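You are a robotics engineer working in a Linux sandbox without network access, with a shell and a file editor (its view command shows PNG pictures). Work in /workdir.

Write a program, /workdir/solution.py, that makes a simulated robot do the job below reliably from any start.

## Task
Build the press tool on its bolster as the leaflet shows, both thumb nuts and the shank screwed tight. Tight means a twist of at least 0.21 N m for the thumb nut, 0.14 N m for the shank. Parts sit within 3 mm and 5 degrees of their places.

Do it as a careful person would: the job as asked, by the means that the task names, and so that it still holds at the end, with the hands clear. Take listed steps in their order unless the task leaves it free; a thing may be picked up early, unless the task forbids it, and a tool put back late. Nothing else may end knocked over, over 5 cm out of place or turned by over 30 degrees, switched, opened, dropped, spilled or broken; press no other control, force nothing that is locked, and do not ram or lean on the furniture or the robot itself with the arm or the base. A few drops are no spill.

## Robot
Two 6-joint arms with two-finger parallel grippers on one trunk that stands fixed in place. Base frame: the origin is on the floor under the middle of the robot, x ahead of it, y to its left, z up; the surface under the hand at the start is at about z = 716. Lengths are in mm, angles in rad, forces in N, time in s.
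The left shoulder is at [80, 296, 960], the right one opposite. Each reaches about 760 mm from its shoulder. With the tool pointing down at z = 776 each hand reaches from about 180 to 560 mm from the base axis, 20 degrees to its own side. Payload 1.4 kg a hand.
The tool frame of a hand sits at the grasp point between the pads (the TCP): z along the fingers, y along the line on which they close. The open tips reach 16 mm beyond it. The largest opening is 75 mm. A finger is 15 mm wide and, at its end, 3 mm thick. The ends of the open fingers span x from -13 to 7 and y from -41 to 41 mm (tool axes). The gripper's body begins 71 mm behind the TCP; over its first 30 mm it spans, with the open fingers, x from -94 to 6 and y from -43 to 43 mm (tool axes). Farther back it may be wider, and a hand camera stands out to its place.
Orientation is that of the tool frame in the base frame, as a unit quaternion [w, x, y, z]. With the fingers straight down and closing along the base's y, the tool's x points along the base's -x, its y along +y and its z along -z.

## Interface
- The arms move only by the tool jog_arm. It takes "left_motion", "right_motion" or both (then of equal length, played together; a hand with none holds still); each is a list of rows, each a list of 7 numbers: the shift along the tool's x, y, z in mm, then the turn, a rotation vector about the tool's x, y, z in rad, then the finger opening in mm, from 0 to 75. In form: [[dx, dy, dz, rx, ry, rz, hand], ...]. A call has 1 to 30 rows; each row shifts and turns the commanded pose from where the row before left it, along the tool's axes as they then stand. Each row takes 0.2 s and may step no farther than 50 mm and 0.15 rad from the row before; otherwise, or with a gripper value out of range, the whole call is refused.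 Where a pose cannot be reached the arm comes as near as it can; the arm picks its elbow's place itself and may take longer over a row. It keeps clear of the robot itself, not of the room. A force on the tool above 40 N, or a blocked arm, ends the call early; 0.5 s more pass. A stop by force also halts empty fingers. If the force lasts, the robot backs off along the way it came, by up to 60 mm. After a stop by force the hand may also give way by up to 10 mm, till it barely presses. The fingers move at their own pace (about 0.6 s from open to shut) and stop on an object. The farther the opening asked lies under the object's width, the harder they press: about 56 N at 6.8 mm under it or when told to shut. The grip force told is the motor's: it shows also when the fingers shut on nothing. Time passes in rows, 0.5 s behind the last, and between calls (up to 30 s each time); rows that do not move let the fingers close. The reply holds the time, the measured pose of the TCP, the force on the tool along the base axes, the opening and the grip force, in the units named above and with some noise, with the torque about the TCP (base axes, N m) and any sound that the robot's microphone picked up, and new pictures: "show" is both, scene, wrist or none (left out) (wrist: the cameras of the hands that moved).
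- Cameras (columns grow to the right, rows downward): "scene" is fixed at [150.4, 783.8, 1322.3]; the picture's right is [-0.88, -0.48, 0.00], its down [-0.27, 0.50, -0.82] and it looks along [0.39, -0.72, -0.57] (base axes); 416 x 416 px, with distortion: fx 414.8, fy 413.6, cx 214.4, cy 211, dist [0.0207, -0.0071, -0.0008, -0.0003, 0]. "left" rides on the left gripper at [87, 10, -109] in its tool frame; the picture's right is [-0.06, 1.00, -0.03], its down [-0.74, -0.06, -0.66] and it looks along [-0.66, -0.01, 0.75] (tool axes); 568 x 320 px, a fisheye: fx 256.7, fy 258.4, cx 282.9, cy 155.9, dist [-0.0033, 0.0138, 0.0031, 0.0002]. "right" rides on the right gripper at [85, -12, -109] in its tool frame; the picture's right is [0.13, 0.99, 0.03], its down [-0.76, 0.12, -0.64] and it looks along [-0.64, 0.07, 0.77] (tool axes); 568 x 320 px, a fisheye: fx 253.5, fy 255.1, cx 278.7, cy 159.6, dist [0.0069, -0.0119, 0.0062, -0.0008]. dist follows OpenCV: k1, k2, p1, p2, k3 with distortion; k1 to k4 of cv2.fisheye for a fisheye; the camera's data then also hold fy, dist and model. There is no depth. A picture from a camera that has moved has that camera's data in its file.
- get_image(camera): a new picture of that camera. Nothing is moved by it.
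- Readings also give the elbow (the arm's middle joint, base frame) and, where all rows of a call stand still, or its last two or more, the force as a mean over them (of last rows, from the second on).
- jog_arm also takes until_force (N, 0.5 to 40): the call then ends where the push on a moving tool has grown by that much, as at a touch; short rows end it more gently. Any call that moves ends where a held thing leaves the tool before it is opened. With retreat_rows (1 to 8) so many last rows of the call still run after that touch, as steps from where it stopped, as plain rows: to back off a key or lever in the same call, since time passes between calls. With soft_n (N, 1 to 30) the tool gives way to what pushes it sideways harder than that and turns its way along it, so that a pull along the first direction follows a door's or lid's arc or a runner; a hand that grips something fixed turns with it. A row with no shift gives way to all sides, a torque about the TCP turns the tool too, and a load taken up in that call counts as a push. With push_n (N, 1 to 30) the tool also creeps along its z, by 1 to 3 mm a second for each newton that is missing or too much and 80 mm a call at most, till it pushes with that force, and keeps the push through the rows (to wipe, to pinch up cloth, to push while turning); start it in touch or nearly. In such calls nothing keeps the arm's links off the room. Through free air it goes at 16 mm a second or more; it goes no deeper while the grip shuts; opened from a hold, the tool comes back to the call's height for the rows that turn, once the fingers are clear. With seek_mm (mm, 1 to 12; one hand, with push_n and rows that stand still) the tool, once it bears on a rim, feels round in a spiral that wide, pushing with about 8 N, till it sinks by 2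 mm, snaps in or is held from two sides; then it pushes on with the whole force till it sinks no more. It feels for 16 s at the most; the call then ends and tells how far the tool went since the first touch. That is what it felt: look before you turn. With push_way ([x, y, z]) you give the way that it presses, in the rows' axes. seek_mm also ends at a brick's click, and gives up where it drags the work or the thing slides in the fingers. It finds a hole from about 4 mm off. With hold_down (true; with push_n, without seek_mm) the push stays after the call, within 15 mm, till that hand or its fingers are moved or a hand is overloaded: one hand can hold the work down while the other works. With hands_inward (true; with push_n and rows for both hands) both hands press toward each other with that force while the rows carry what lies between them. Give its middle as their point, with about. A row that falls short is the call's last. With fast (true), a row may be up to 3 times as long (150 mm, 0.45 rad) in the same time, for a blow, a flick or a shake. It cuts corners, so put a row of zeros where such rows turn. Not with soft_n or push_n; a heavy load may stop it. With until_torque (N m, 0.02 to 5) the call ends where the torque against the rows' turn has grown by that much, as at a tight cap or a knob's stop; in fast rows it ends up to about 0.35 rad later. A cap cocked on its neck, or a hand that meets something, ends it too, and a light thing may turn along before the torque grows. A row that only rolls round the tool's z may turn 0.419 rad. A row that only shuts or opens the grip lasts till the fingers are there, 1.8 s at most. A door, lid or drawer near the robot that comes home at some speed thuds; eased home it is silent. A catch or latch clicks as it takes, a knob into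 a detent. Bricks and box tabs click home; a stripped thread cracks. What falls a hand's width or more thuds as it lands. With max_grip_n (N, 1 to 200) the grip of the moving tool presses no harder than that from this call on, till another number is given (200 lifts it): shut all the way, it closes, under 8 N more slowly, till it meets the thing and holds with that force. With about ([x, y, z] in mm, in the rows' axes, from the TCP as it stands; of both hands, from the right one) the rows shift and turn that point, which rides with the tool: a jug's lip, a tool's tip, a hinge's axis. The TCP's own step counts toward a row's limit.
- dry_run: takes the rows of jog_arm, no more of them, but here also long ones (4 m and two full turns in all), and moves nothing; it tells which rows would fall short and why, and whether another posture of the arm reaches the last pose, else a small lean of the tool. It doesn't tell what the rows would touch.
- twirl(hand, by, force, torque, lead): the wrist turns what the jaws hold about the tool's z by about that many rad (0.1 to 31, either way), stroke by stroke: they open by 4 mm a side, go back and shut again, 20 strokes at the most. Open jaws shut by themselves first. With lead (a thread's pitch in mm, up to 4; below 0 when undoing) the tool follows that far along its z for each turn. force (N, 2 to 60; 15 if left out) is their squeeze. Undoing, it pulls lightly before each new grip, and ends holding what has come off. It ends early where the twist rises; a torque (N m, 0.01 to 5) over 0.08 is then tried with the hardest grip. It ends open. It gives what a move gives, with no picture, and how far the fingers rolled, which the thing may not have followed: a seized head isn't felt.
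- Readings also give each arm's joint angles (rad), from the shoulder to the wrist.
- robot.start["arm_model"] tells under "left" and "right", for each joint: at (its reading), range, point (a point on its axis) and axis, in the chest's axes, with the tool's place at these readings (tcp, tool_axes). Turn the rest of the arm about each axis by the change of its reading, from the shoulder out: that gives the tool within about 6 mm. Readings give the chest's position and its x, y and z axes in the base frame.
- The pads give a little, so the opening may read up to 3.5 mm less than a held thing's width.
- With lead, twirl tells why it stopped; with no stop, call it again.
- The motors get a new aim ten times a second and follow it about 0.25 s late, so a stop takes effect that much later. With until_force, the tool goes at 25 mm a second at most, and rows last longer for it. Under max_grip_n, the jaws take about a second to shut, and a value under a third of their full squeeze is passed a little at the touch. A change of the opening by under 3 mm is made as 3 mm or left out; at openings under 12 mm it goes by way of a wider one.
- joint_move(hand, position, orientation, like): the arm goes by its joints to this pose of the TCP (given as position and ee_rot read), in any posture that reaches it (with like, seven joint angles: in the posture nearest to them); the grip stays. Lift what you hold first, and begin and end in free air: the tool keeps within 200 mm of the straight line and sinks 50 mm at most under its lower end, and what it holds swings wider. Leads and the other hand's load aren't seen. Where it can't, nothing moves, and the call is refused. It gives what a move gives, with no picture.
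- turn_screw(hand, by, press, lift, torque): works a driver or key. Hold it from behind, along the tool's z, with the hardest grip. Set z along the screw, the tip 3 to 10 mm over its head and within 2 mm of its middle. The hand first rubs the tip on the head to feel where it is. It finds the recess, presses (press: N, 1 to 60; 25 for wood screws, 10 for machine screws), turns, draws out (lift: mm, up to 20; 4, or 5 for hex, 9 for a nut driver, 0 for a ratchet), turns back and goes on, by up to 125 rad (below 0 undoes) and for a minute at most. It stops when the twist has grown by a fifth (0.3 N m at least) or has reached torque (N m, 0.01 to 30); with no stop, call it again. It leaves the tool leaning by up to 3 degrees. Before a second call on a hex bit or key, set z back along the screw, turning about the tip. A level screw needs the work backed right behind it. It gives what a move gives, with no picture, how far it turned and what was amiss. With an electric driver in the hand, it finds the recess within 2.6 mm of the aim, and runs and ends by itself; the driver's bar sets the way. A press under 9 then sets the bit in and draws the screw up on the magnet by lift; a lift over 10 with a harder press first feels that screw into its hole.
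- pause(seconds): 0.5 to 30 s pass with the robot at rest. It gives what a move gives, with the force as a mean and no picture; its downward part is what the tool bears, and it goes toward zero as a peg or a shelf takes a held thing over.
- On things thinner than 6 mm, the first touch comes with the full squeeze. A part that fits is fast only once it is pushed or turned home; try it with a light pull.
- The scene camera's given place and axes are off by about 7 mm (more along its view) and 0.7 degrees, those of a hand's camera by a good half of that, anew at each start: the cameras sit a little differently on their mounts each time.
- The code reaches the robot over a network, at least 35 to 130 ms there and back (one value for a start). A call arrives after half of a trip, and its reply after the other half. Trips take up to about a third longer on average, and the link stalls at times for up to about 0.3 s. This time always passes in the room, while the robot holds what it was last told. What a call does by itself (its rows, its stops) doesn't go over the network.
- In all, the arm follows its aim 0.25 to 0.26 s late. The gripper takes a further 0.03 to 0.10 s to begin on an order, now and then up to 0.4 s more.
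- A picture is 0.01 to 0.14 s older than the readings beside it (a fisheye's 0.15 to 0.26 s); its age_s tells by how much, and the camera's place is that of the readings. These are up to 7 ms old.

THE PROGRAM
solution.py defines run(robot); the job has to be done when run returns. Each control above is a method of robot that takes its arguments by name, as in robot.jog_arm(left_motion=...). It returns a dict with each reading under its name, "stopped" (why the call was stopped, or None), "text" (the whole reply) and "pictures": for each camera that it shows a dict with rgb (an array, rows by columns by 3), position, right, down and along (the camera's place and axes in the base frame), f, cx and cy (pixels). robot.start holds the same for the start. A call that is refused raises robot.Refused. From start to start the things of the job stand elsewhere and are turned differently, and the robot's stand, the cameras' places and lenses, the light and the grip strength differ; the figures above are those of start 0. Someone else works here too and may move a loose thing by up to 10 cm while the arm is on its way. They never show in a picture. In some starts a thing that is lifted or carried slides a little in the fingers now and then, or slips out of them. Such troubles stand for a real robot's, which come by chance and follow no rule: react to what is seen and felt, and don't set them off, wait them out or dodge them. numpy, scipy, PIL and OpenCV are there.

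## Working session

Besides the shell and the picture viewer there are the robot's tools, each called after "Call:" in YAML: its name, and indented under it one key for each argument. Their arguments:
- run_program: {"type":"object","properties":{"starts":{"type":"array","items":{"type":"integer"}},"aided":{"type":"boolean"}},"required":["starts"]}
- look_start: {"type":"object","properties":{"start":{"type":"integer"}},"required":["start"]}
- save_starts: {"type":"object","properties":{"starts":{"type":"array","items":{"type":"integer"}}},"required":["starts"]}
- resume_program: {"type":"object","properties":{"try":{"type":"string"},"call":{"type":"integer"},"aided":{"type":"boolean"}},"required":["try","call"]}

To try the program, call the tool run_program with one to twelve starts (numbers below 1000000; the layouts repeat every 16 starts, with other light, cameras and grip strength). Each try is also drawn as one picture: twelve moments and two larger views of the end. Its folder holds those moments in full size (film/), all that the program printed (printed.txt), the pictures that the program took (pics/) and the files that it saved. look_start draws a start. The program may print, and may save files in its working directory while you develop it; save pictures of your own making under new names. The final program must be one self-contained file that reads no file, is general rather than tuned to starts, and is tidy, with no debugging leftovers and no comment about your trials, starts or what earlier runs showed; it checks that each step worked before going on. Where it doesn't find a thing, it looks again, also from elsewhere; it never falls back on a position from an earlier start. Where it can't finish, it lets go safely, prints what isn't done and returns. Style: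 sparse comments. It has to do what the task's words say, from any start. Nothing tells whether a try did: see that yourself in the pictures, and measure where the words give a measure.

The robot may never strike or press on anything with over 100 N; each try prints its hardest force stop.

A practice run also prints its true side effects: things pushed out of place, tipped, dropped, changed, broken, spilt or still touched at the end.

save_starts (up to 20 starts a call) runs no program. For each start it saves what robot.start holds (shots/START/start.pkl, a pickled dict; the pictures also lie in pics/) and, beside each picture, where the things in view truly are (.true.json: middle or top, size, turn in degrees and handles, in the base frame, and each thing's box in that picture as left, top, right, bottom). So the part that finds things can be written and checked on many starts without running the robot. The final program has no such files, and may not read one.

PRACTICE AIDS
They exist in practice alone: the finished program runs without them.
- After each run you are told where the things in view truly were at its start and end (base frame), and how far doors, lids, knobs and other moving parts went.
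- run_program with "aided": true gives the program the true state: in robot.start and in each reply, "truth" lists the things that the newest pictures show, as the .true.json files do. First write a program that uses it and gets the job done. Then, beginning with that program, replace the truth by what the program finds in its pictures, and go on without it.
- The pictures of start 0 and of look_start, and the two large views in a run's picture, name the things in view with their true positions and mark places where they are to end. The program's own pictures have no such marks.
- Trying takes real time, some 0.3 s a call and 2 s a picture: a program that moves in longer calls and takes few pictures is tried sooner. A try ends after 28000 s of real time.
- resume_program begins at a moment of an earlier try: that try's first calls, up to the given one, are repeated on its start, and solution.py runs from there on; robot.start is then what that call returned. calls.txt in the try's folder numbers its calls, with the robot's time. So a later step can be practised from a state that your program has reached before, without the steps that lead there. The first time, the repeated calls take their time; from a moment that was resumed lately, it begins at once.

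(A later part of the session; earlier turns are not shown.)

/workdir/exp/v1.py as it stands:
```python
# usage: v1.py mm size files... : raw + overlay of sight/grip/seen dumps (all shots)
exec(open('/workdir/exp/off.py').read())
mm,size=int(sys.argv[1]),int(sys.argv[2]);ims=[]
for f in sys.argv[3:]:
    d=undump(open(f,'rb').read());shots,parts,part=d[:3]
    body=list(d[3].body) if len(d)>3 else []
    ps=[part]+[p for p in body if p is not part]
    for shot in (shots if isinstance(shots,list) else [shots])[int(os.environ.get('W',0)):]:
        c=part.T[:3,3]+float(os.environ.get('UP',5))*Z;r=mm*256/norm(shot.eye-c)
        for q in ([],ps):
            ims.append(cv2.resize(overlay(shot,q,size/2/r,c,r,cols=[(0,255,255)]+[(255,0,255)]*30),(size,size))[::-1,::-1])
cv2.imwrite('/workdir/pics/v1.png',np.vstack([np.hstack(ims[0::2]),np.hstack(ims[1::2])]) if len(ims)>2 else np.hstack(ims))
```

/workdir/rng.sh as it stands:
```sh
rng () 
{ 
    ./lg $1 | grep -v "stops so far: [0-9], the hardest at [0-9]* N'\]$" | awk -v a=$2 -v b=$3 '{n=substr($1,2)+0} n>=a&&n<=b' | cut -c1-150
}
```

View /workdir/pics/v1.png

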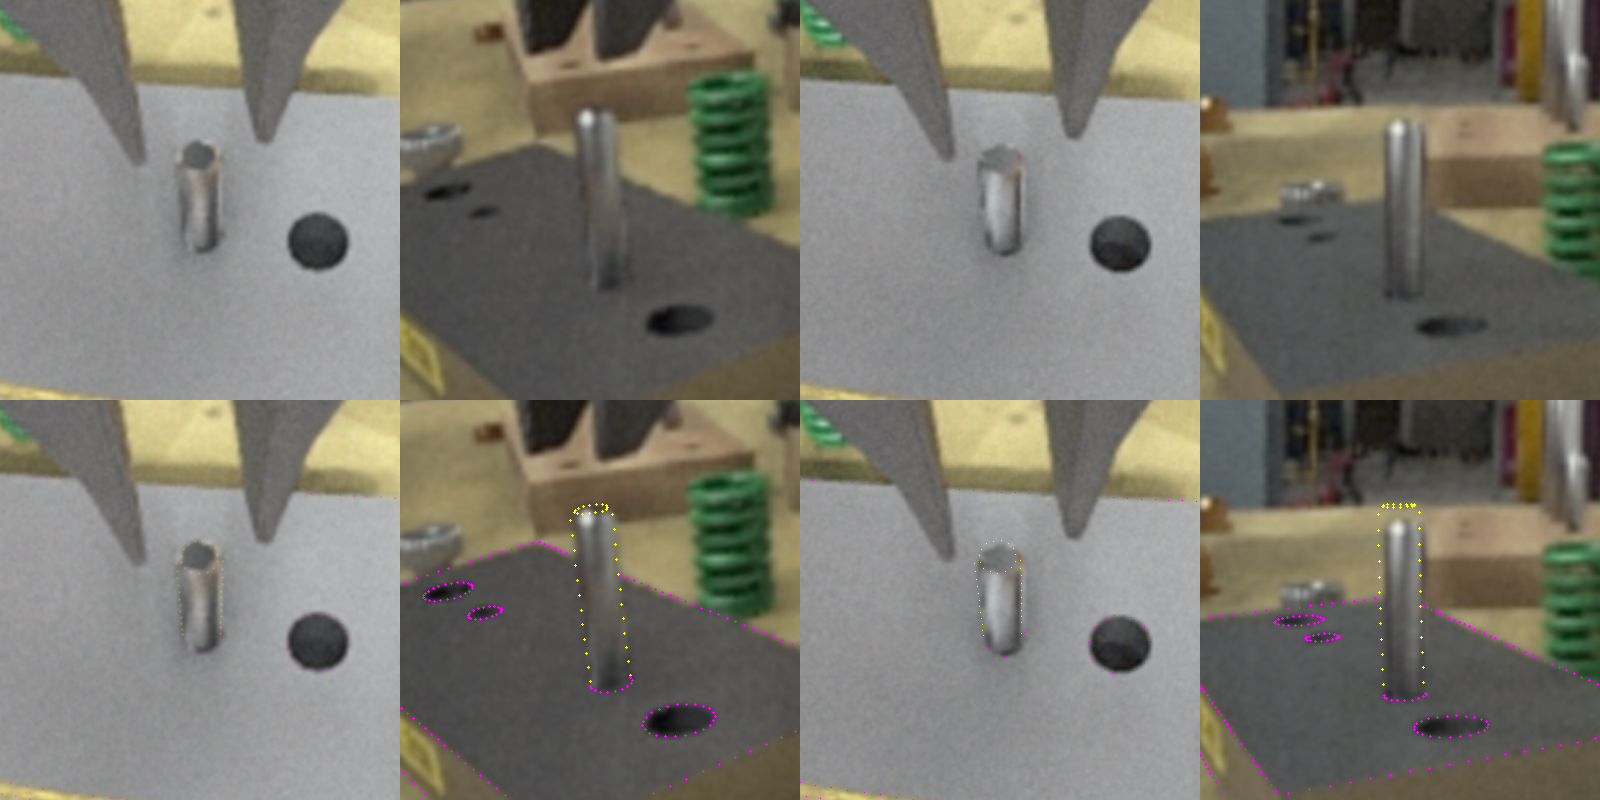

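```bash
cd /workdir; . ./rng.sh; grep -E "SEEN|TROUBLE|PLAN" runs/038_start250/log.txt | tr -s ' ' | cut -c1-130;  rng 038_start250 76 330 | grep -v -E "route|trim|reach|align|look |slide|way|was|lookout" | cut -c1-130 | head -80
```

```text
[75 102] PLAN dowel [476.8 131.2 31.9]
[122 195] SEEN dowel 0.79 0.50 9.36 -2.73 0.42 [ 0. -0. 0.3] 0.73
[122 195] PLAN dowel [483. 181. 31.9]
[265 398] TROUBLE the dowel jams 
[418 596] TROUBLE the dowel jams 
[442 629] PLAN dowel [423. 137.9 31.9]
[575 814] TROUBLE the dowel jams 
[694 976] TROUBLE the dowel jams 
[720 1012] PLAN dowel [423.1 137.9 31.9]
[884 1231] TROUBLE the dowel jams 
[1005 1397] TROUBLE the dowel jams 
[1092 1507] TROUBLE the dowel jams 
[1103 1526] PLAN dowel [345.5 208. 28. ]
[1106 1528] TROUBLE the dowel is not where it was 
[1215 1686] PLAN dowel [ 654.4 -183. 4.7]
[77 137] lined up 8.08
[80 138] confirm [0 0 -0.4] 0.85 0.35
[86 148] GRIP dowel -0.77 [-0.7 0.2 -0.6]
[87 148] track [0 0] 0 [-0.1 0 0 0.1 0.2 0] 1.00
[91 154] !! coarse 0.59 [14 0 0]
[91 154] !! again [-25.6 1.7 6.3 -0.1 -2.5 3.3]
[93 156] !! coarse 0.57 [12 4 0]
[97 160] !! coarse 0.57 [12 4 0]
[98 160] track [0 0] 0 [-0.2 0 0.1 0.1 0.6 0] 0.88
[98 160] SIGHT [-18.2 3.7 44.3] [7 9.7 7.8]
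[102 167] !! coarse 0.40 [8 6 0]
[103 167] track [0 0] 0 [0.2 0.1 -0.4 -0.1 2.5 0] 0.85
[103 167] SIGHT [1.5 -2 22.6] [-15 -11.6 -0.3]
[106 171] !! coarse 0.39 [6 8 0]
[107 171] track [0 0] 0 [0.2 0.1 -0.1 0.1 3.8 0] 0.88
[107 171] SIGHT [-0.3 0.4 14.5] [0 -2.1 -7.1]
[107 171] PECK dowel 0 [0 0] [-0.4 0.3 -2] [-0.3 0.4] -2.88
[108 174] lower 0.00 [-1.4 -0.1 14.5] [0.8 -1.5 -6.6] [-2.2 2.6 7]
[109 177] lower 6.00 [-0.6 -0.4 12.7] [-0.3 -4.2 -3.8] [-3.2 3.1 11.2]
[110 179] lower 6.00 [0.7 0.6 11.4] [-1.7 -5.5 0.5] [-8 6.9 11.4]
[111 179] !! coarse 0.35 [8 10 0]
[112 179] track [0 -1] 0 [0.1 0.1 0.7 -0.1 -6.3 0] 0.82
[112 179] SIGHT [-0.1 0.3 11] [-7 -8.6 -1.1]
[113 182] lower 0.00 [-1.4 -0.6 10] [-5.3 -2.1 -2.3] [-10.8 10.4 5.5]
[114 184] lower 6.00 [-1.7 -1.5 10.8] [-3.6 -3.2 -4.3] [-9.4 8.1 10.9]
[115 187] lower 12.00 [-1.1 -0.8 3] [1.8 -0.7 -1.9] [-1.3 2.8 14.7]
[116 189] lower 12.00 [1.5 1.8 0.8] [2.8 -0.5 2.8] [-4.4 3.4 15.5]
[117 191] lower 12.00 [0.8 1.1 0.8] [2.9 -1.7 1.8] [-4.4 2.9 15.8]
[121 195] !! coarse 0.54 [10 4 0]
[122 195] SEEN dowel 0.79 0.50 9.36 -2.73 0.42 [0 0 0.3] 0.73
[122 195] PLAN dowel [483 181 31.9]
[127 204] confirm [0 0 -0.7] 0.89 0.24
[133 213] GRIP dowel -1.07 [-0.1 -0.1 -0.1]
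[134 213] track [0 0] 0 [0 0 0 0 0.1 0] 0.75
[143 227] track [-6 6] 0 [0.4 -0.2 0.4 0.9 5.3 0] 0.77
[143 227] SIGHT [0.1 7.1 36.2] [-4.1 8.4 9]
[148 232] track [0 0] 25 [0.5 0 0 -0.2 7.3 0] 0.77
[148 232] SIGHT [1.3 -4.7 25] [-42.9 -1.9 0.6]
[156 242] track [0 0] 0 [-0.1 0 0.1 -0.4 -7.3 0] 0.68
[156 242] SIGHT [-1.9 2.1 9.7] [0.6 15.8 -10.4]
[156 242] PECK dowel 0 [0 0] [-2.2 2.1 -6.8] [-1.9 2.1] -7.67
[157 244] lower 0.00 [-1.7 2.1 9.8] [-0.7 16.6 -7.9] [8.7 -5.9 8.3]
[158 247] lower 6.00 [-0.4 2.7 9.9] [-7.3 5 -4.2] [2.3 -1.3 13]
[160 247] track [0 -1] 0 [0.3 0 0.3 -0.5 -8.3 0] 0.71
[160 247] SIGHT [-1.2 1.6 10.5] [-1 2.9 -4.7]
[161 249] lower 0.00 [-1.3 1.2 10.4] [-2.4 3.5 -2.4] [-4.3 3.8 7.5]
[162 252] lower 6.00 [-2.5 -0.6 10.5] [-6.1 5.6 -7.4] [-1.9 2.2 11.9]
[163 254] lower 12.00 [-2.5 -1.1 11.1] [-3.4 8.1 -7.8] [-3.3 2.9 17.4]
[165 254] track [0 0] 0 [-0.1 0 0.1 -0.2 -5.1 0] 0.82
[165 254] SIGHT [-1.3 1.4 10.5] [1.6 5.4 -5]
[166 257] lower 0.00 [-0.7 2.6 9.9] [-0.9 8.5 -0.7] [0.4 -0.2 6.9]
[167 259] lower 6.00 [-0.7 1.9 10.4] [-0.3 6.6 -0.8] [-2.9 3.1 11]
[168 262] lower 12.00 [0.1 2 10.5] [-1.4 6 -1.4] [5.6 -2.9 17.6]
[169 264] lower 18.00 [-0.4 2.3 10.7] [-1.5 10.8 -1.9] [0.9 -0.1 23.6]
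[171 264] track [0 -1] 0 [0.2 0 0.3 -0.3 -8 0] 0.66
[171 264] SIGHT [-0.6 0.3 11.4] [5.2 9 -4.4]
[185 281] track [0 0] 0 [-0.1 0 0.1 -0.3 -7.8 0] 0.84
[185 281] SIGHT [2.5 -0.4 19.3] [10.3 -8.5 -0.3]
[195 296] track [0 0] 0 [0.1 0 -0.1 0 3.6 0] 0.77
[195 296] SIGHT [-3.3 1.4 11.1] [15.4 15.5 2.7]
[195 296] PECK dowel 0 [0 0] [-2.8 1.8 -5.9] [-3.3 1.4] -6.29
[196 298] lower 0.00 [-1 -0.2 11.1] [9.3 8.6 3.5] [3.9 -3.4 7.1]
[197 301] lower 6.00 [-1.7 -1.8 11.1] [-5.8 7.3 -6.1] [-7 6.1 9.3]
[198 303] lower 12.00 [-1 -2.1 11.7] [-7.8 4.4 -6] [-7.3 5.5 15.7]
[199 306] lower 18.00 [-0.2 -1.2 12.3] [-8.2 3.8 -7.7] [-0.7 1.3 22.1]
[201 306] track [0 0] 0 [-0.1 0 0.1 -0.2 -5.7 0] 0.76
[201 306] SIGHT [-0.7 -0.7 11] [-4.4 4.5 -6.9]
[203 310] lower 0.00 [2.4 -2.1 9.7] [-6.3 -11.8 -7] [1.9 -0.3 4.9]
[204 312] lower 6.00 [3.1 -1.4 9.9] [-6.7 -9.7 -3.7] [0.3 0 10.8]
[205 315] lower 12.00 [4.2 -0.9 10.4] [-9.7 -14.2 -1.5] [-2 2 16.2]
[206 317] lower 18.00 [3.7 -1.2 10.6] [-10.2 -10.1 -2.7] [-0.1 0.2 22.2]
[208 317] track [0 0] 0 [0.2 0 -0.2 -0.4 5 0] 0.75
[208 317] SIGHT [3.5 -2.5 11] [-14.6 -7.6 -1.7]
[212 322] track [0 0] 0 [-0.1 0 0.1 -0.4 -8.4 0] 0.51
[212 322] SIGHT [2.9 -0.6 26.5] [6.3 -10.9 -1.5]
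[218 329] track [0 0] 0 [0.1 -0.1 -0.1 0 3.8 0] 0.73
[218 329] SIGHT [-2.2 1.7 11.2] [16 15 26.3]
[218 329] PECK dowel 0 [0 0] [-2.2 1.5 -6.1] [-2.2 1.7] -6.21
[219 332] lower 0.00 [-0.1 1 11.1] [5.5 8.7 3.7] [8.5 -5.6 8.6]
[220 334] lower 6.00 [-0.2 0.3 11.5] [-0.7 1.8 -3.2] [-6.2 4.1 10.3]
```

```bash
cd /workdir/exp; export OMP_NUM_THREADS=1; . ../rng.sh; cd ..; rng 038_start250 135 148 | cut -c1-150 | grep -v -E "trim|reach"; cd exp; UP=10 python v1.py 55 400 ../runs/038_start250/0143_sight.pkl ../runs/038_start250/0160_sight.pkl
```

```text
[135 216] route 20.00 4.55 16.50
[135 216] route 40.00 24.55 27.00
[138 222] look 11 [-0.6 0.5 0.3 1.2 1.6 0.4]
[138 222] align 2 [0.3 0.2 0 -0.9 -0.1 -0.2] 0.35
[138 222] lookout 8 2.73 1.18 [283.3 -110.2 140.9] [-285.8 -46.9 158.2]
[138 222] route 0.00 -87.85 15.17
[138 222] route 20.00 -67.85 26.00
[141 227] look 6 [0.1 0 0.1 0.4 0.2 -0.1]
[141 227] align 3 [0.2 0 -0.2 -0.8 -0.8 -0.6] 0.93
[142 227] look 11 [-0.5 0.1 0.1 2.8 2.6 1.2]
[142 227] align 2 [0.2 0.1 -0.2 -0.6 -0.1 -0.6] 0.36
[143 227] look 6 [0.1 -0.1 0.1 0.4 0.6 -0.1]
[143 227] align 3 [0.2 -0.2 -0.3 -0.7 -0.6 -0.6] 0.93
[143 227] align 2 [-0.2 -0.6 0.1 0.3 0.1 0] 0.10
[143 227] align 2 [-0.3 -0.1 0.2 0.5 -1 -0.6] 0.85
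[143 227] align 1 [0.1 0 0 0 0 -0.1] 0.05
[143 227] align 1 [-0.1 0 0.1 0.1 -0.4 -0.1] 0.89
[143 227] slide 0.00 2 -1.80
[143 227] track [-6 6] 0 [0.4 -0.2 0.4 0.9 5.3 0] 0.77
[143 227] SIGHT [0.1 7.1 36.2] [-4.1 8.4 9]
[147 232] look 11 [0.3 0.2 0.3 -1.3 -0.7 2.8]
[147 232] align 2 [0.2 0.2 0 0.3 0 -0.5] 0.29
[148 232] look 5 [0.2 -0.5 0.2 1.3 1 1.1]
[148 232] align 3 [0.3 -0.2 -0.2 -0.6 0.1 -0.2] 0.94
[148 232] align 2 [0.1 0.1 0 0 0.1 0] 0.07
[148 232] align 2 [-0.3 -0.1 0.2 0.3 -0.7 -0.5] 0.85
[148 232] align 1 [-0.4 0 -0.2 0 -0.1 0] 0.06
[148 232] align 1 [-0.1 0 0.1 0 -0.2 -0.1] 0.89
[148 232] track [0 0] 25 [0.5 0 0 -0.2 7.3 0] 0.77
[148 232] SIGHT [1.3 -4.7 25] [-42.9 -1.9 0.6]
```

View /workdir/pics/v1.png

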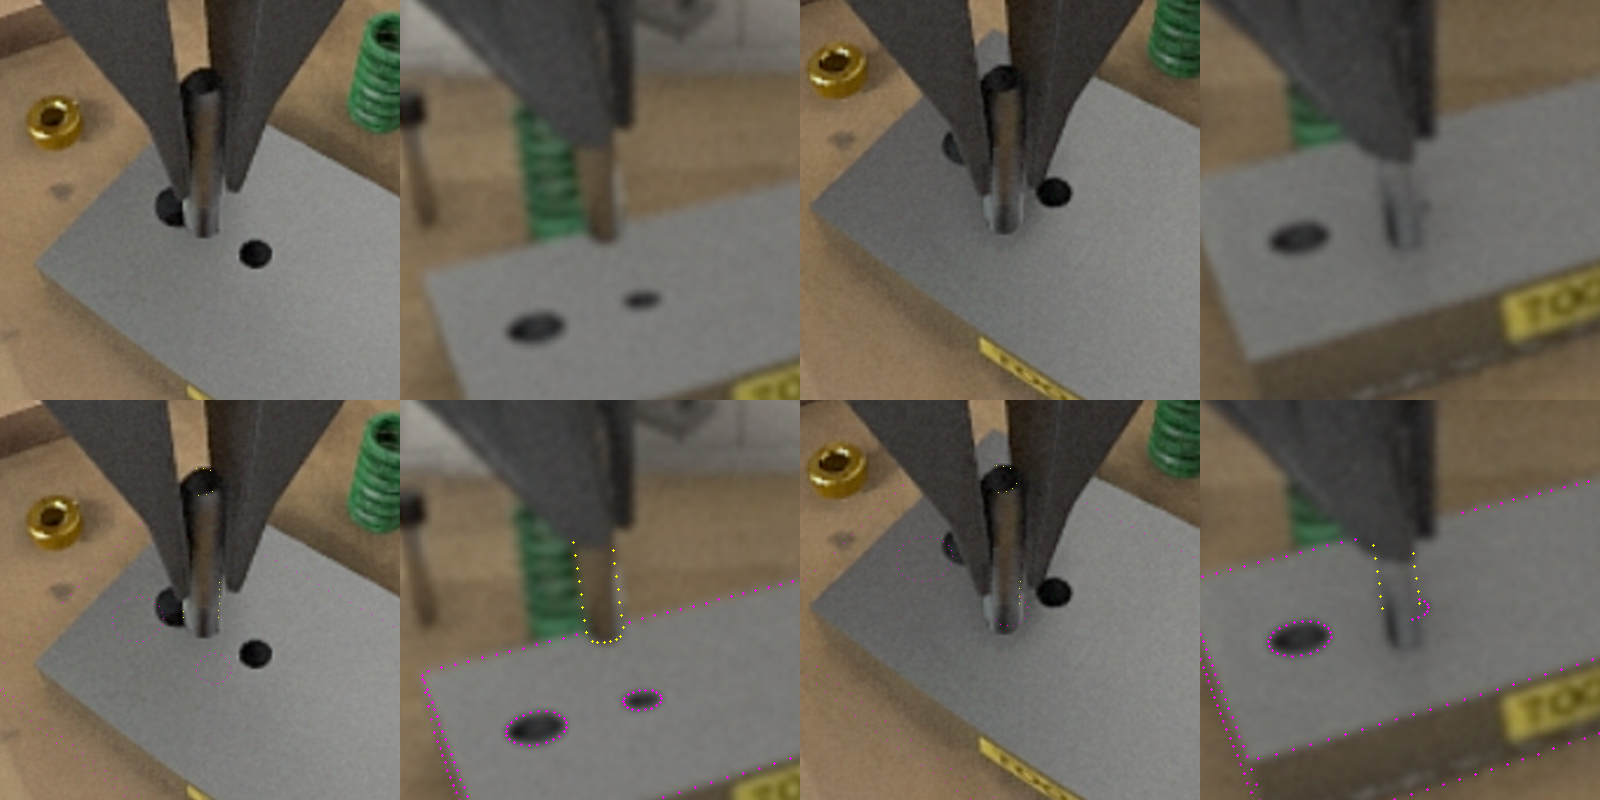

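```bash
cd /workdir && wc -l src/*.py
```

```text
   126 src/a_geom.py
   189 src/b_view.py
   168 src/c_model.py
   170 src/d_calib.py
   204 src/e_parts.py
   259 src/f_bench.py
   199 src/g_arm.py
   340 src/h_plan.py
   340 src/i_hand.py
   118 src/j_screw.py
   253 src/k_job.py
    95 src/z_dev.py
  2461 total
```

```bash
cd /workdir && cat src/i_hand.py
```

```text
# ---------------------------------------------------------------- handling a part

SLIPS = corners(np.arange(-8, 8.1), [0], np.arange(-7, 7.1))
AIMS = corners(*[np.arange(-4, 4.1, 0.2)] * 2, [0]).reshape(41, 41, 3)
WIGGLE = np.array([12, 20, 16, 22, 22, 18]) * 1e-3
HEFT = 37e-6  # N / mm^3


class Lost(Trouble):
    """A part is not where it was thought to be."""

    def __init__(self, part):
        super().__init__(f"the {part.name} is not where it was")
        self.part = part


class Hold:
    """A part in an arm's fingers. It may slide and pitch between the pads, so both cameras watch it."""

    def __init__(self, bench, arm):
        self.bench, self.arm, self.part = bench, arm, arm.held
        self.spin = np.eye(4)

    def track(self, shots, hint=0.0):
        """Finds the part between the pads; hint is how much lower than thought a touch suggests it to be."""
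        part, others = self.part, [p for p in self.bench.parts if p is not self.part]
        tool, G = shots[0].tool, self.arm.grasp
        part.put(tool @ frame(G[:3, 3] * [1, 0, 1], tool_axes(0, np.arctan2(-G[0, 2], -G[2, 2])).T))
        down = -tool[2, :3] * [1, 0, 1]
        slips = SLIPS + (hint / 2 * down).round()
        surprises = slips - 0.75 * np.outer((slips @ down).clip(*sorted((0, hint))), down)
        pad, shifts = tool @ frame(PAD), slips @ tool[:3, :3].T
        lever = norm(carry(inv(pad), part.skin)[:, ::2]).max()
        pitches = np.arange(-int(0.4 * lever), int(0.4 * lever) + 1) / lever
        turns = [nudged(np.eye(4), turn=pitch * tool[:3, 1], about=pad[:3, 3]) for pitch in pitches]
        depth = 1.0 if shots[1:] else 0.01
        odds = -np.log1p(norm(surprises / [1, 1, depth ** 3]) ** 2) - 1.5 * np.log1p((pitches[:, None] / 0.02) ** 2)
        for shot, lines in zip(shots, (part.rims, part.outline)):
            points, tangents = lines(shot, others)
            plain = shot.without_edges([p.outline(shot, self.bench.parts) for p in others if p.gap_to(part) < 40])
            odds += [plain.agreement(carry(T, points), tangents @ T[:3, :3].T, shifts) for T in turns]
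            odds -= len(points) * (0.015 * norm(surprises) + 0.008 * lever * abs(pitches)[:, None])
        i, j = np.unravel_index(odds.argmax(), odds.shape)
        part.put(frame(shifts[j]) @ turns[i] @ part.T)
        spread = [0.2 + 0.5 * depth, 0.3, 0.7 * depth, 0.004, (0.1 + 0.6 * depth) / lever, 0.008 * (not part.shape.round)]
        DEV.fit = fit_pose([part], shots, others, spread, pad, (2, 1.5, 1.2))
        self.arm.grasp = inv(tool) @ part.T
        note("  track", slips[j, ::2], round(pitches[i] * 1e3), DEV.fit[0][:6] * [1, 1, 1, 1e3, 1e3, 1e3], DEV.fit[1])

    def slide(self, shots, hint):
        """Looks whether the part has slid a long way down, as it can while it is carried."""
        part, tool = self.part, shots[0].tool
        others = [p for p in self.bench.parts if p is not part]
        plains = [shot.without_edges([p.outline(shot, others) for p in others if p.gap_to(part) < 60]) for shot in shots]
        drops, down = np.arange(-2, 36), tool[:3, :3] @ (-tool[2, :3] * [1, 0, 1])
        shifts = np.outer(np.arange(-3, 4), cross(down, tool[:3, 1]))
        merits = 6 / len(shots) * ((drops < 4) | (abs(drops - hint) < 2))
        for (k, drop), view in itertools.product(enumerate(drops), plains):
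            points, tangents = part.at(nudged(part.T, drop * down)).outline(view, others)
            merits[k] += view.agreement(points, tangents, shifts).max() - 0.15 * len(points)
        drop = drops[merits.argmax()]
        note("  slide", hint, drop, merits[drops >= 4].max() - merits[drops < 4].max())
        self.arm.grasp = inv(tool) @ nudged(part.T, drop * (drop >= 4) * down)

    def check(self):
        if self.arm.slipped:
            raise Trouble(f"the {self.part.name} slipped from the fingers")

    def foot(self, seat):
        """Where the part is against its seat."""
        return (self.arm.pose @ self.arm.grasp)[:3, 3] - seat.T[:3, 3]

    def height(self, seat):
        """How far the part's highest end is above its seat."""
        ends = np.outer([-1, 1], np.max(self.part.shape.bores[:, 0], initial=0) * X)
        return carry(inv(seat.T) @ self.arm.pose @ self.arm.grasp, ends)[:, 2].max()

    def engaged(self, seat):
        foot = self.foot(seat)
        return norm(foot[:2]) < 3.5 and foot[2] < max(seat.mouths, default=0) - 1.5

    def tool(self, seat, shift):
        return nudged(seat.T @ self.spin, shift) @ inv(self.arm.grasp)

    def sight(self, seat, hint=0.0):
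        self.check()
        shots = watch(self.bench, self.arm, seat.body)
        clear = self.foot(seat)[2] > max(seat.mouths) + 9
        if clear:
            self.slide(shots, hint)
        self.track(shots, 0.0 if clear else hint)
        note("  SIGHT", self.foot(seat), offset(seat.T @ self.spin, self.arm.pose @ self.arm.grasp)[3:] * 1e3)
        dump("sight", (shots, self.bench.parts, self.part, seat))

    def put(self, stop):
        arm, seat = self.arm, stop.seat
        engaged, top = self.engaged(seat), max(seat.mouths, default=0)
        wanted = inv(seat.T) @ arm.pose if engaged else stop.tool
        across = (wanted @ arm.grasp)[:3, 1]
        self.spin = frame(R=rot((heading(across) - np.pi / 2 if self.part.shape.round else np.pi * (across[1] < 0)) * Z))
        if not engaged:
            withdraw(arm, 30)
            travel(self.bench, arm, self.tool(seat, (top + 14 + self.part.shape.sag) * Z))
            look(self.bench, arm)
        self.check()
        if seat.mouths:
            post = lookout(self.bench, arm.partner, self.part, [arm.q, arm.postures(self.tool(seat, 0 * Z))])
            if post is not None:
                arm.partner.opening = 0
                travel(self.bench, arm.partner, post)
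                look(self.bench, arm.partner)
            self.insert(seat, stop.lift)
            self.part.put(nudged(seat.T, max(0, self.foot(seat)[2]) * (stop.lift == 0) * Z))
        else:
            arm.reach(self.tool(seat, 4 * Z), (3, 3, 2.5))
            self.lower(seat, 0, seat.force)
            self.part.put(nudged(seat.T, self.foot(seat) * [1, 1, 0]))
        self.check()
        release(arm, min(stop.opening, arm.gap + 12))

    def insert(self, seat, goal):
        """Brings the part down to a height over its seat, backing off and starting afresh where it jams."""
        self.sight(seat)
        for force, back in [(6, 0), (12, 0), (18, 3), (18, 3), (18, max(seat.mouths) + 8)] * 2:
            self.enter(seat)
            height = self.lower(seat, goal, min(force, seat.force))
            if height > goal + 1.2:
                self.sight(seat, min((height - level for level in (0, *seat.mouths)), key=abs).clip(-7, 7))
            if self.height(seat) < goal + max(1.2 if force < seat.force else 2.4, seat.slack / 3):
                return
            if back:
                withdraw(self.arm, back if back < 8 else back - height)
        raise Trouble(f"the {self.part.name} jams")

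    def enter(self, seat):
        """Pecks at the likeliest spot that is left until the part has dropped into each opening."""
        arm, odds = self.arm, {mouth: (1 + norm(AIMS / 0.8) ** 2) ** -2 for mouth in seat.mouths}
        for _ in range(9 + 4 * len(seat.mouths)):
            mouth = next((mouth for mouth in seat.mouths if self.height(seat) > mouth - 2), None)
            if mouth is None:
                return
            aim = AIMS.reshape(-1, 3)[blur(odds[mouth], 2.5).argmax()] + mouth * Z
            if arm.reach(self.tool(seat, aim), (2, 2, 2), above=6, tries=4):
                above = self.foot(seat)[2] - seat.mouths[0]
                withdraw(arm, 0 if above < -2 and self.engaged(seat) else 15 - min(above, 0))
                self.sight(seat, max(above, 0))
                continue
            self.sight(seat)
            if arm.reach(self.tool(seat, aim), (0.5, 0.5, 3.5), above=5.5, tries=5, turn=0.03 if self.part.shape.round else 0.004):
                continue
            arm.dip(max(0, self.foot(seat)[2] - mouth), 2.5)
            foot = self.foot(seat) - mouth * Z
            self.sight(seat, max(foot[2], 0))
            if -2 < self.height(seat) - mouth < -0.5:
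                self.lower(seat, mouth - 4, 4)
                self.sight(seat)
            note("PECK", self.part.name, _, aim[:2], foot, self.foot(seat)[:2], self.height(seat) - mouth)
            if self.height(seat) > mouth - 2:
                odds[mouth] *= 1 - 0.6 * np.exp(-(norm(AIMS - foot * [1, 1, 0]) / 0.9) ** 2)
        raise Trouble(f"the {self.part.name} does not go in")

    def lower(self, seat, goal, most):
        """Guides the part down to a height over its seat, pressing and wiggling where it sticks."""
        arm, force = self.arm, 0.0
        height = self.foot(seat)[2]
        while height > goal:
            path = arm.line(self.tool(seat, height * Z), self.tool(seat, max(goal - 2, height - (8 if force else 20)) * Z), 2.5)
            way = np.tanh((path[-1] - arm.solve(self.tool(seat, height * Z))) / 0.003)
            path += path[-1:] * (1 if not force else 14 if seat.stir else 5)
            beats = np.arange(len(path))[::-1, None] * (force > 0)
            stir = np.sin(2.6 * (beats // 2) + [0, np.pi / 2, 0]) * [1, 1, 0] * (beats > 1) * (force / 2 + 2)
            push = (stir - force / 2 * Z if seat.stir else -force * Z) @ arm.rates()[:3] / STIFFNESS
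            push = push / max(1, abs(push).max() / 0.3) + WIGGLE * np.sin(beats * [1.6, 1.9, 1.4, 1.5, 1.3, 1.7])
            arm.send([q + arm.lead(q, way) + extra for q, extra in zip(path, push)])
            before, height = height, self.foot(seat)[2]
            note("  lower", force, self.foot(seat), offset(seat.T @ self.spin, arm.pose @ arm.grasp)[3:] * 1e3, felt(arm)[0])
            if before - height < (1.5 if force else 4):
                if force >= most or force and height < goal + 1.2:
                    break
                force = min(force + 6, most)
        return height


def look(bench, arm, slack=1.0):
    """A registered picture; it is taken again if the arm seems to have crept."""
    for _ in range(2):
        shot, expected = arm.shoot(), arm.bias.copy()
        if arm.held:
            arm.held.put(shot.tool @ arm.grasp)
        if norm((bench.register(shot, slack).wobble - expected) / WOBBLE) < 8:
            break
        note("!! again", shot.wobble / WOBBLE)
        arm.send([], 3)
    if arm.held:
        arm.held.put(shot.tool @ arm.grasp)
    return shot


def watch(bench, arm, body):
    """Pictures of a body of parts, lined up with its first, from an arm and from the other unless that is parked."""
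    shots = [look(bench, viewer, 1.5) for viewer in [arm] + [arm.partner] * (not arm.partner.parked)]
    base, whole = body[0], bench.group(body[0])
    shares = [bench.align(shot, whole, 1.5 * WOBBLE) for shot in shots]
    if max(shares) < 0.45 and bench.settle(whole, shots, 16) < 0.4:
        raise Lost(whole[0])
    if base is not whole[0]:
        before = base.T
        DEV.fit = fit_pose([base], shots, bench.parts, [0.7, 0.7, 0.3, 0.002, 0.002, 0.008])
        move_all([p for p in whole if p.centre[2] > before[2, 3] - 1 and p is not base], base.T @ inv(before))
        note("  base", DEV.fit[0][:6] * [1, 1, 1, 1e3, 1e3, 1e3], DEV.fit[1])
    return [shot for shot, share in zip(shots, shares) if max(bench.align(shot, [base], WOBBLE), share) > 0.45 or shot.arm is arm]


def height_left(bench, arm, part, seat, least):
    """Looks how far a part that was let go still stands above its seat; least is how clearly it has to show."""
    expected = (part.T - seat.T)[2, 3]
    shots = watch(bench, arm, seat.body)
    plains = [shot.without_edges([p.outline(shot, bench.parts) for p in seat.body if p is not part]) for shot in shots]
    heights = np.arange(-2, max(seat.mouths) + 1.5, 0.5)
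    merits = -2.5 * np.log1p(((heights - expected) / 1.5) ** 2)
    for (k, height), view in itertools.product(enumerate(heights), plains):
        part.put(nudged(seat.T, height * Z))
        merits[k] += view.agreement(*part.rims(view, bench.parts), np.zeros((1, 3)))[0]
        merits[k] += 15 * part.tint(view, bench.parts) * (part.colour not in ("grey", "gold"))
    height = heights[merits.argmax()]
    part.put(nudged(seat.T, height * Z))
    DEV.fit = fit_pose([part], shots, bench.parts, [0.5, 0.5, 0.5, 0.004, 0.004, 0.006], reaches=(2, 1.5, 1.2))
    note("SEEN", part.name, expected, height, max(merits), max(merits[abs(heights - height) > 2.5]), best_shift([part], plains, bench.parts, 0.5, 0.5)[0], offset(seat.T, part.T)[:3], DEV.fit[1])
    dump("seen", (shots, bench.parts, part, seat))
    if best_shift([part], plains, bench.parts, 0.5, 0.5)[0] < least:
        raise Lost(part)
    return (part.T - seat.T)[2, 3]


def travel(bench, arm, T):
    """Takes the tool to T. Where room is short there, it lines up above before it comes down."""
    arm.bias[:] = 0
    goal = arm.solve(T)
    lifted = (raised(arm, goal, T[2, 3] + z) for z in range(0, 100, 8))
    above = next((q for q in lifted if travel_room(bench, arm, q) > 11), goal)
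    start = arm.true_pose(above)
    arm.follow(route(bench, arm, above))
    arm.sync()
    if start[2, 3] > T[2, 3] + 4:
        note("  lined up", start[2, 3] - T[2, 3])
        look(bench, arm)
        arm.reach(start, (2, 2, 5), tries=3, turn=0.03)
        arm.follow(arm.line(start, T, 6))


def park(bench, arm):
    if not arm.parked:
        travel(bench, arm, arm.parking)


def make_room(bench, arm):
    """Parks the other arm; this one goes first if it is in the way."""
    try:
        park(bench, arm.partner)
    except Trouble:
        arm.partner.sync()
        park(bench, arm)
        park(bench, arm.partner)


def withdraw(arm, height):
    arm.follow([raised(arm, arm.q, arm.pose[2, 3] + z) for z in np.linspace(0, height, int(height / 7) + 2)[1:]], 1)


def release(arm, opening):
    covered = arm.held.skin[:, 2].max() - carry(arm.pose, TIP * Z)[2] if arm.held else 30
    arm.load = 0.0
    arm.ease()
    arm.grip(opening)
    arm.held, arm.grasp = None, np.eye(4)
    withdraw(arm, 14 + max(0, covered))


def confirm(bench, part, shot):
    """Updates a part's place from a close picture, or raises Lost."""
    note("  was", setattr(DEV, "before", part.T) or part.centre)
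    radius, least, weight = (4, 0.08, 1) if part.shape.round else (12, 0.35, 2.2)
    if len(shot.knots) < 5:
        bench.align(shot, bench.group(part), [2, 2, 1.5, 0, 0, 0])
    share = bench.settle(bench.group(part), [shot], radius)
    evidence = bench.evidence(part, [shot])
    note("  confirm", offset(DEV.before, part.T)[[0, 1, 5]] * [1, 1, 1e3], share, evidence)
    dump("confirm", (shot, bench.parts, part))
    if evidence is not None and min(weight * evidence, share - 0.2) < least * 0.5 ** bench.doubts(part):
        raise Lost(part)


def drag(bench, arm, part, tool, shift):
    """Draws a part along under the fingertips; it has to be looked for afterwards."""
    make_room(bench, arm)
    arm.opening = 0
    travel(bench, arm, nudged(part.T @ tool, 20 * Z))
    confirm(bench, part, look(bench, arm))
    T = part.T @ tool
    arm.reach(nudged(T, 4 * Z), (2, 2, 3), turn=0.05)
    note("DRAG", offset(T, arm.pose)[:3], felt(arm)[0], true_of(arm, part))
    arm.load = -2.0
    arm.follow(arm.line(nudged(T, 4 * Z), T, 2), 2)
    note("DRAG", offset(T, arm.pose)[:3], felt(arm)[0], true_of(arm, part))
    arm.follow(arm.line(T, nudged(T, shift), 4), 1)
    note("DRAG", offset(T, arm.pose)[:3], felt(arm)[0], true_of(arm, part), shift)
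    arm.load = 0.0
    withdraw(arm, 30)
    part.put(nudged(part.T, shift))
    bench.forget(part)


def pick(bench, stop):
    arm, part = stop.arm, stop.part
    part.put(stop.seat.T)
    hover = (14 + max(0, part.solids[0].points[:, 2].max() - carry(part.T @ stop.tool, TIP * Z)[2])) * Z
    make_room(bench, arm)
    arm.opening = stop.opening
    travel(bench, arm, nudged(part.T @ stop.tool, hover))
    confirm(bench, part, look(bench, arm))
    T = part.T @ stop.tool
    arm.reach(nudged(T, hover - 4 * Z), (2.5, 2.5, 5), tries=3, turn=0.03)
    arm.follow(arm.line(nudged(T, hover - 4 * Z), nudged(T, 5 * Z), 6))
    if arm.reach(T, (1.4, 1.4, 1.0), turn=0.03) > 5:
        withdraw(arm, hover[2])
        raise Trouble(f"the fingers do not get down to the {part.name}")
    arm.grip(0)
    note("GRIP", part.name, arm.gap - part.shape.width, offset(T, arm.pose)[:3])
    if not part.shape.width - 2.5 < arm.gap < (span(part.shape, stop.tool) + 1.2 if stop.square else 75):
        release(arm, max(arm.gap + 8, stop.opening))
        raise Lost(part)
    shot = look(bench, arm)
    if not stop.square:
        bench.settle([part], [shot], 8, np.linspace(-0.6, 0.6, 25))
    arm.held, arm.grasp, arm.load = part, inv(shot.tool) @ part.T, HEFT * part.shape.volume
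    if stop.square:
        Hold(bench, arm).track([shot])
    dump("grip", (shot, bench.parts, part))
```

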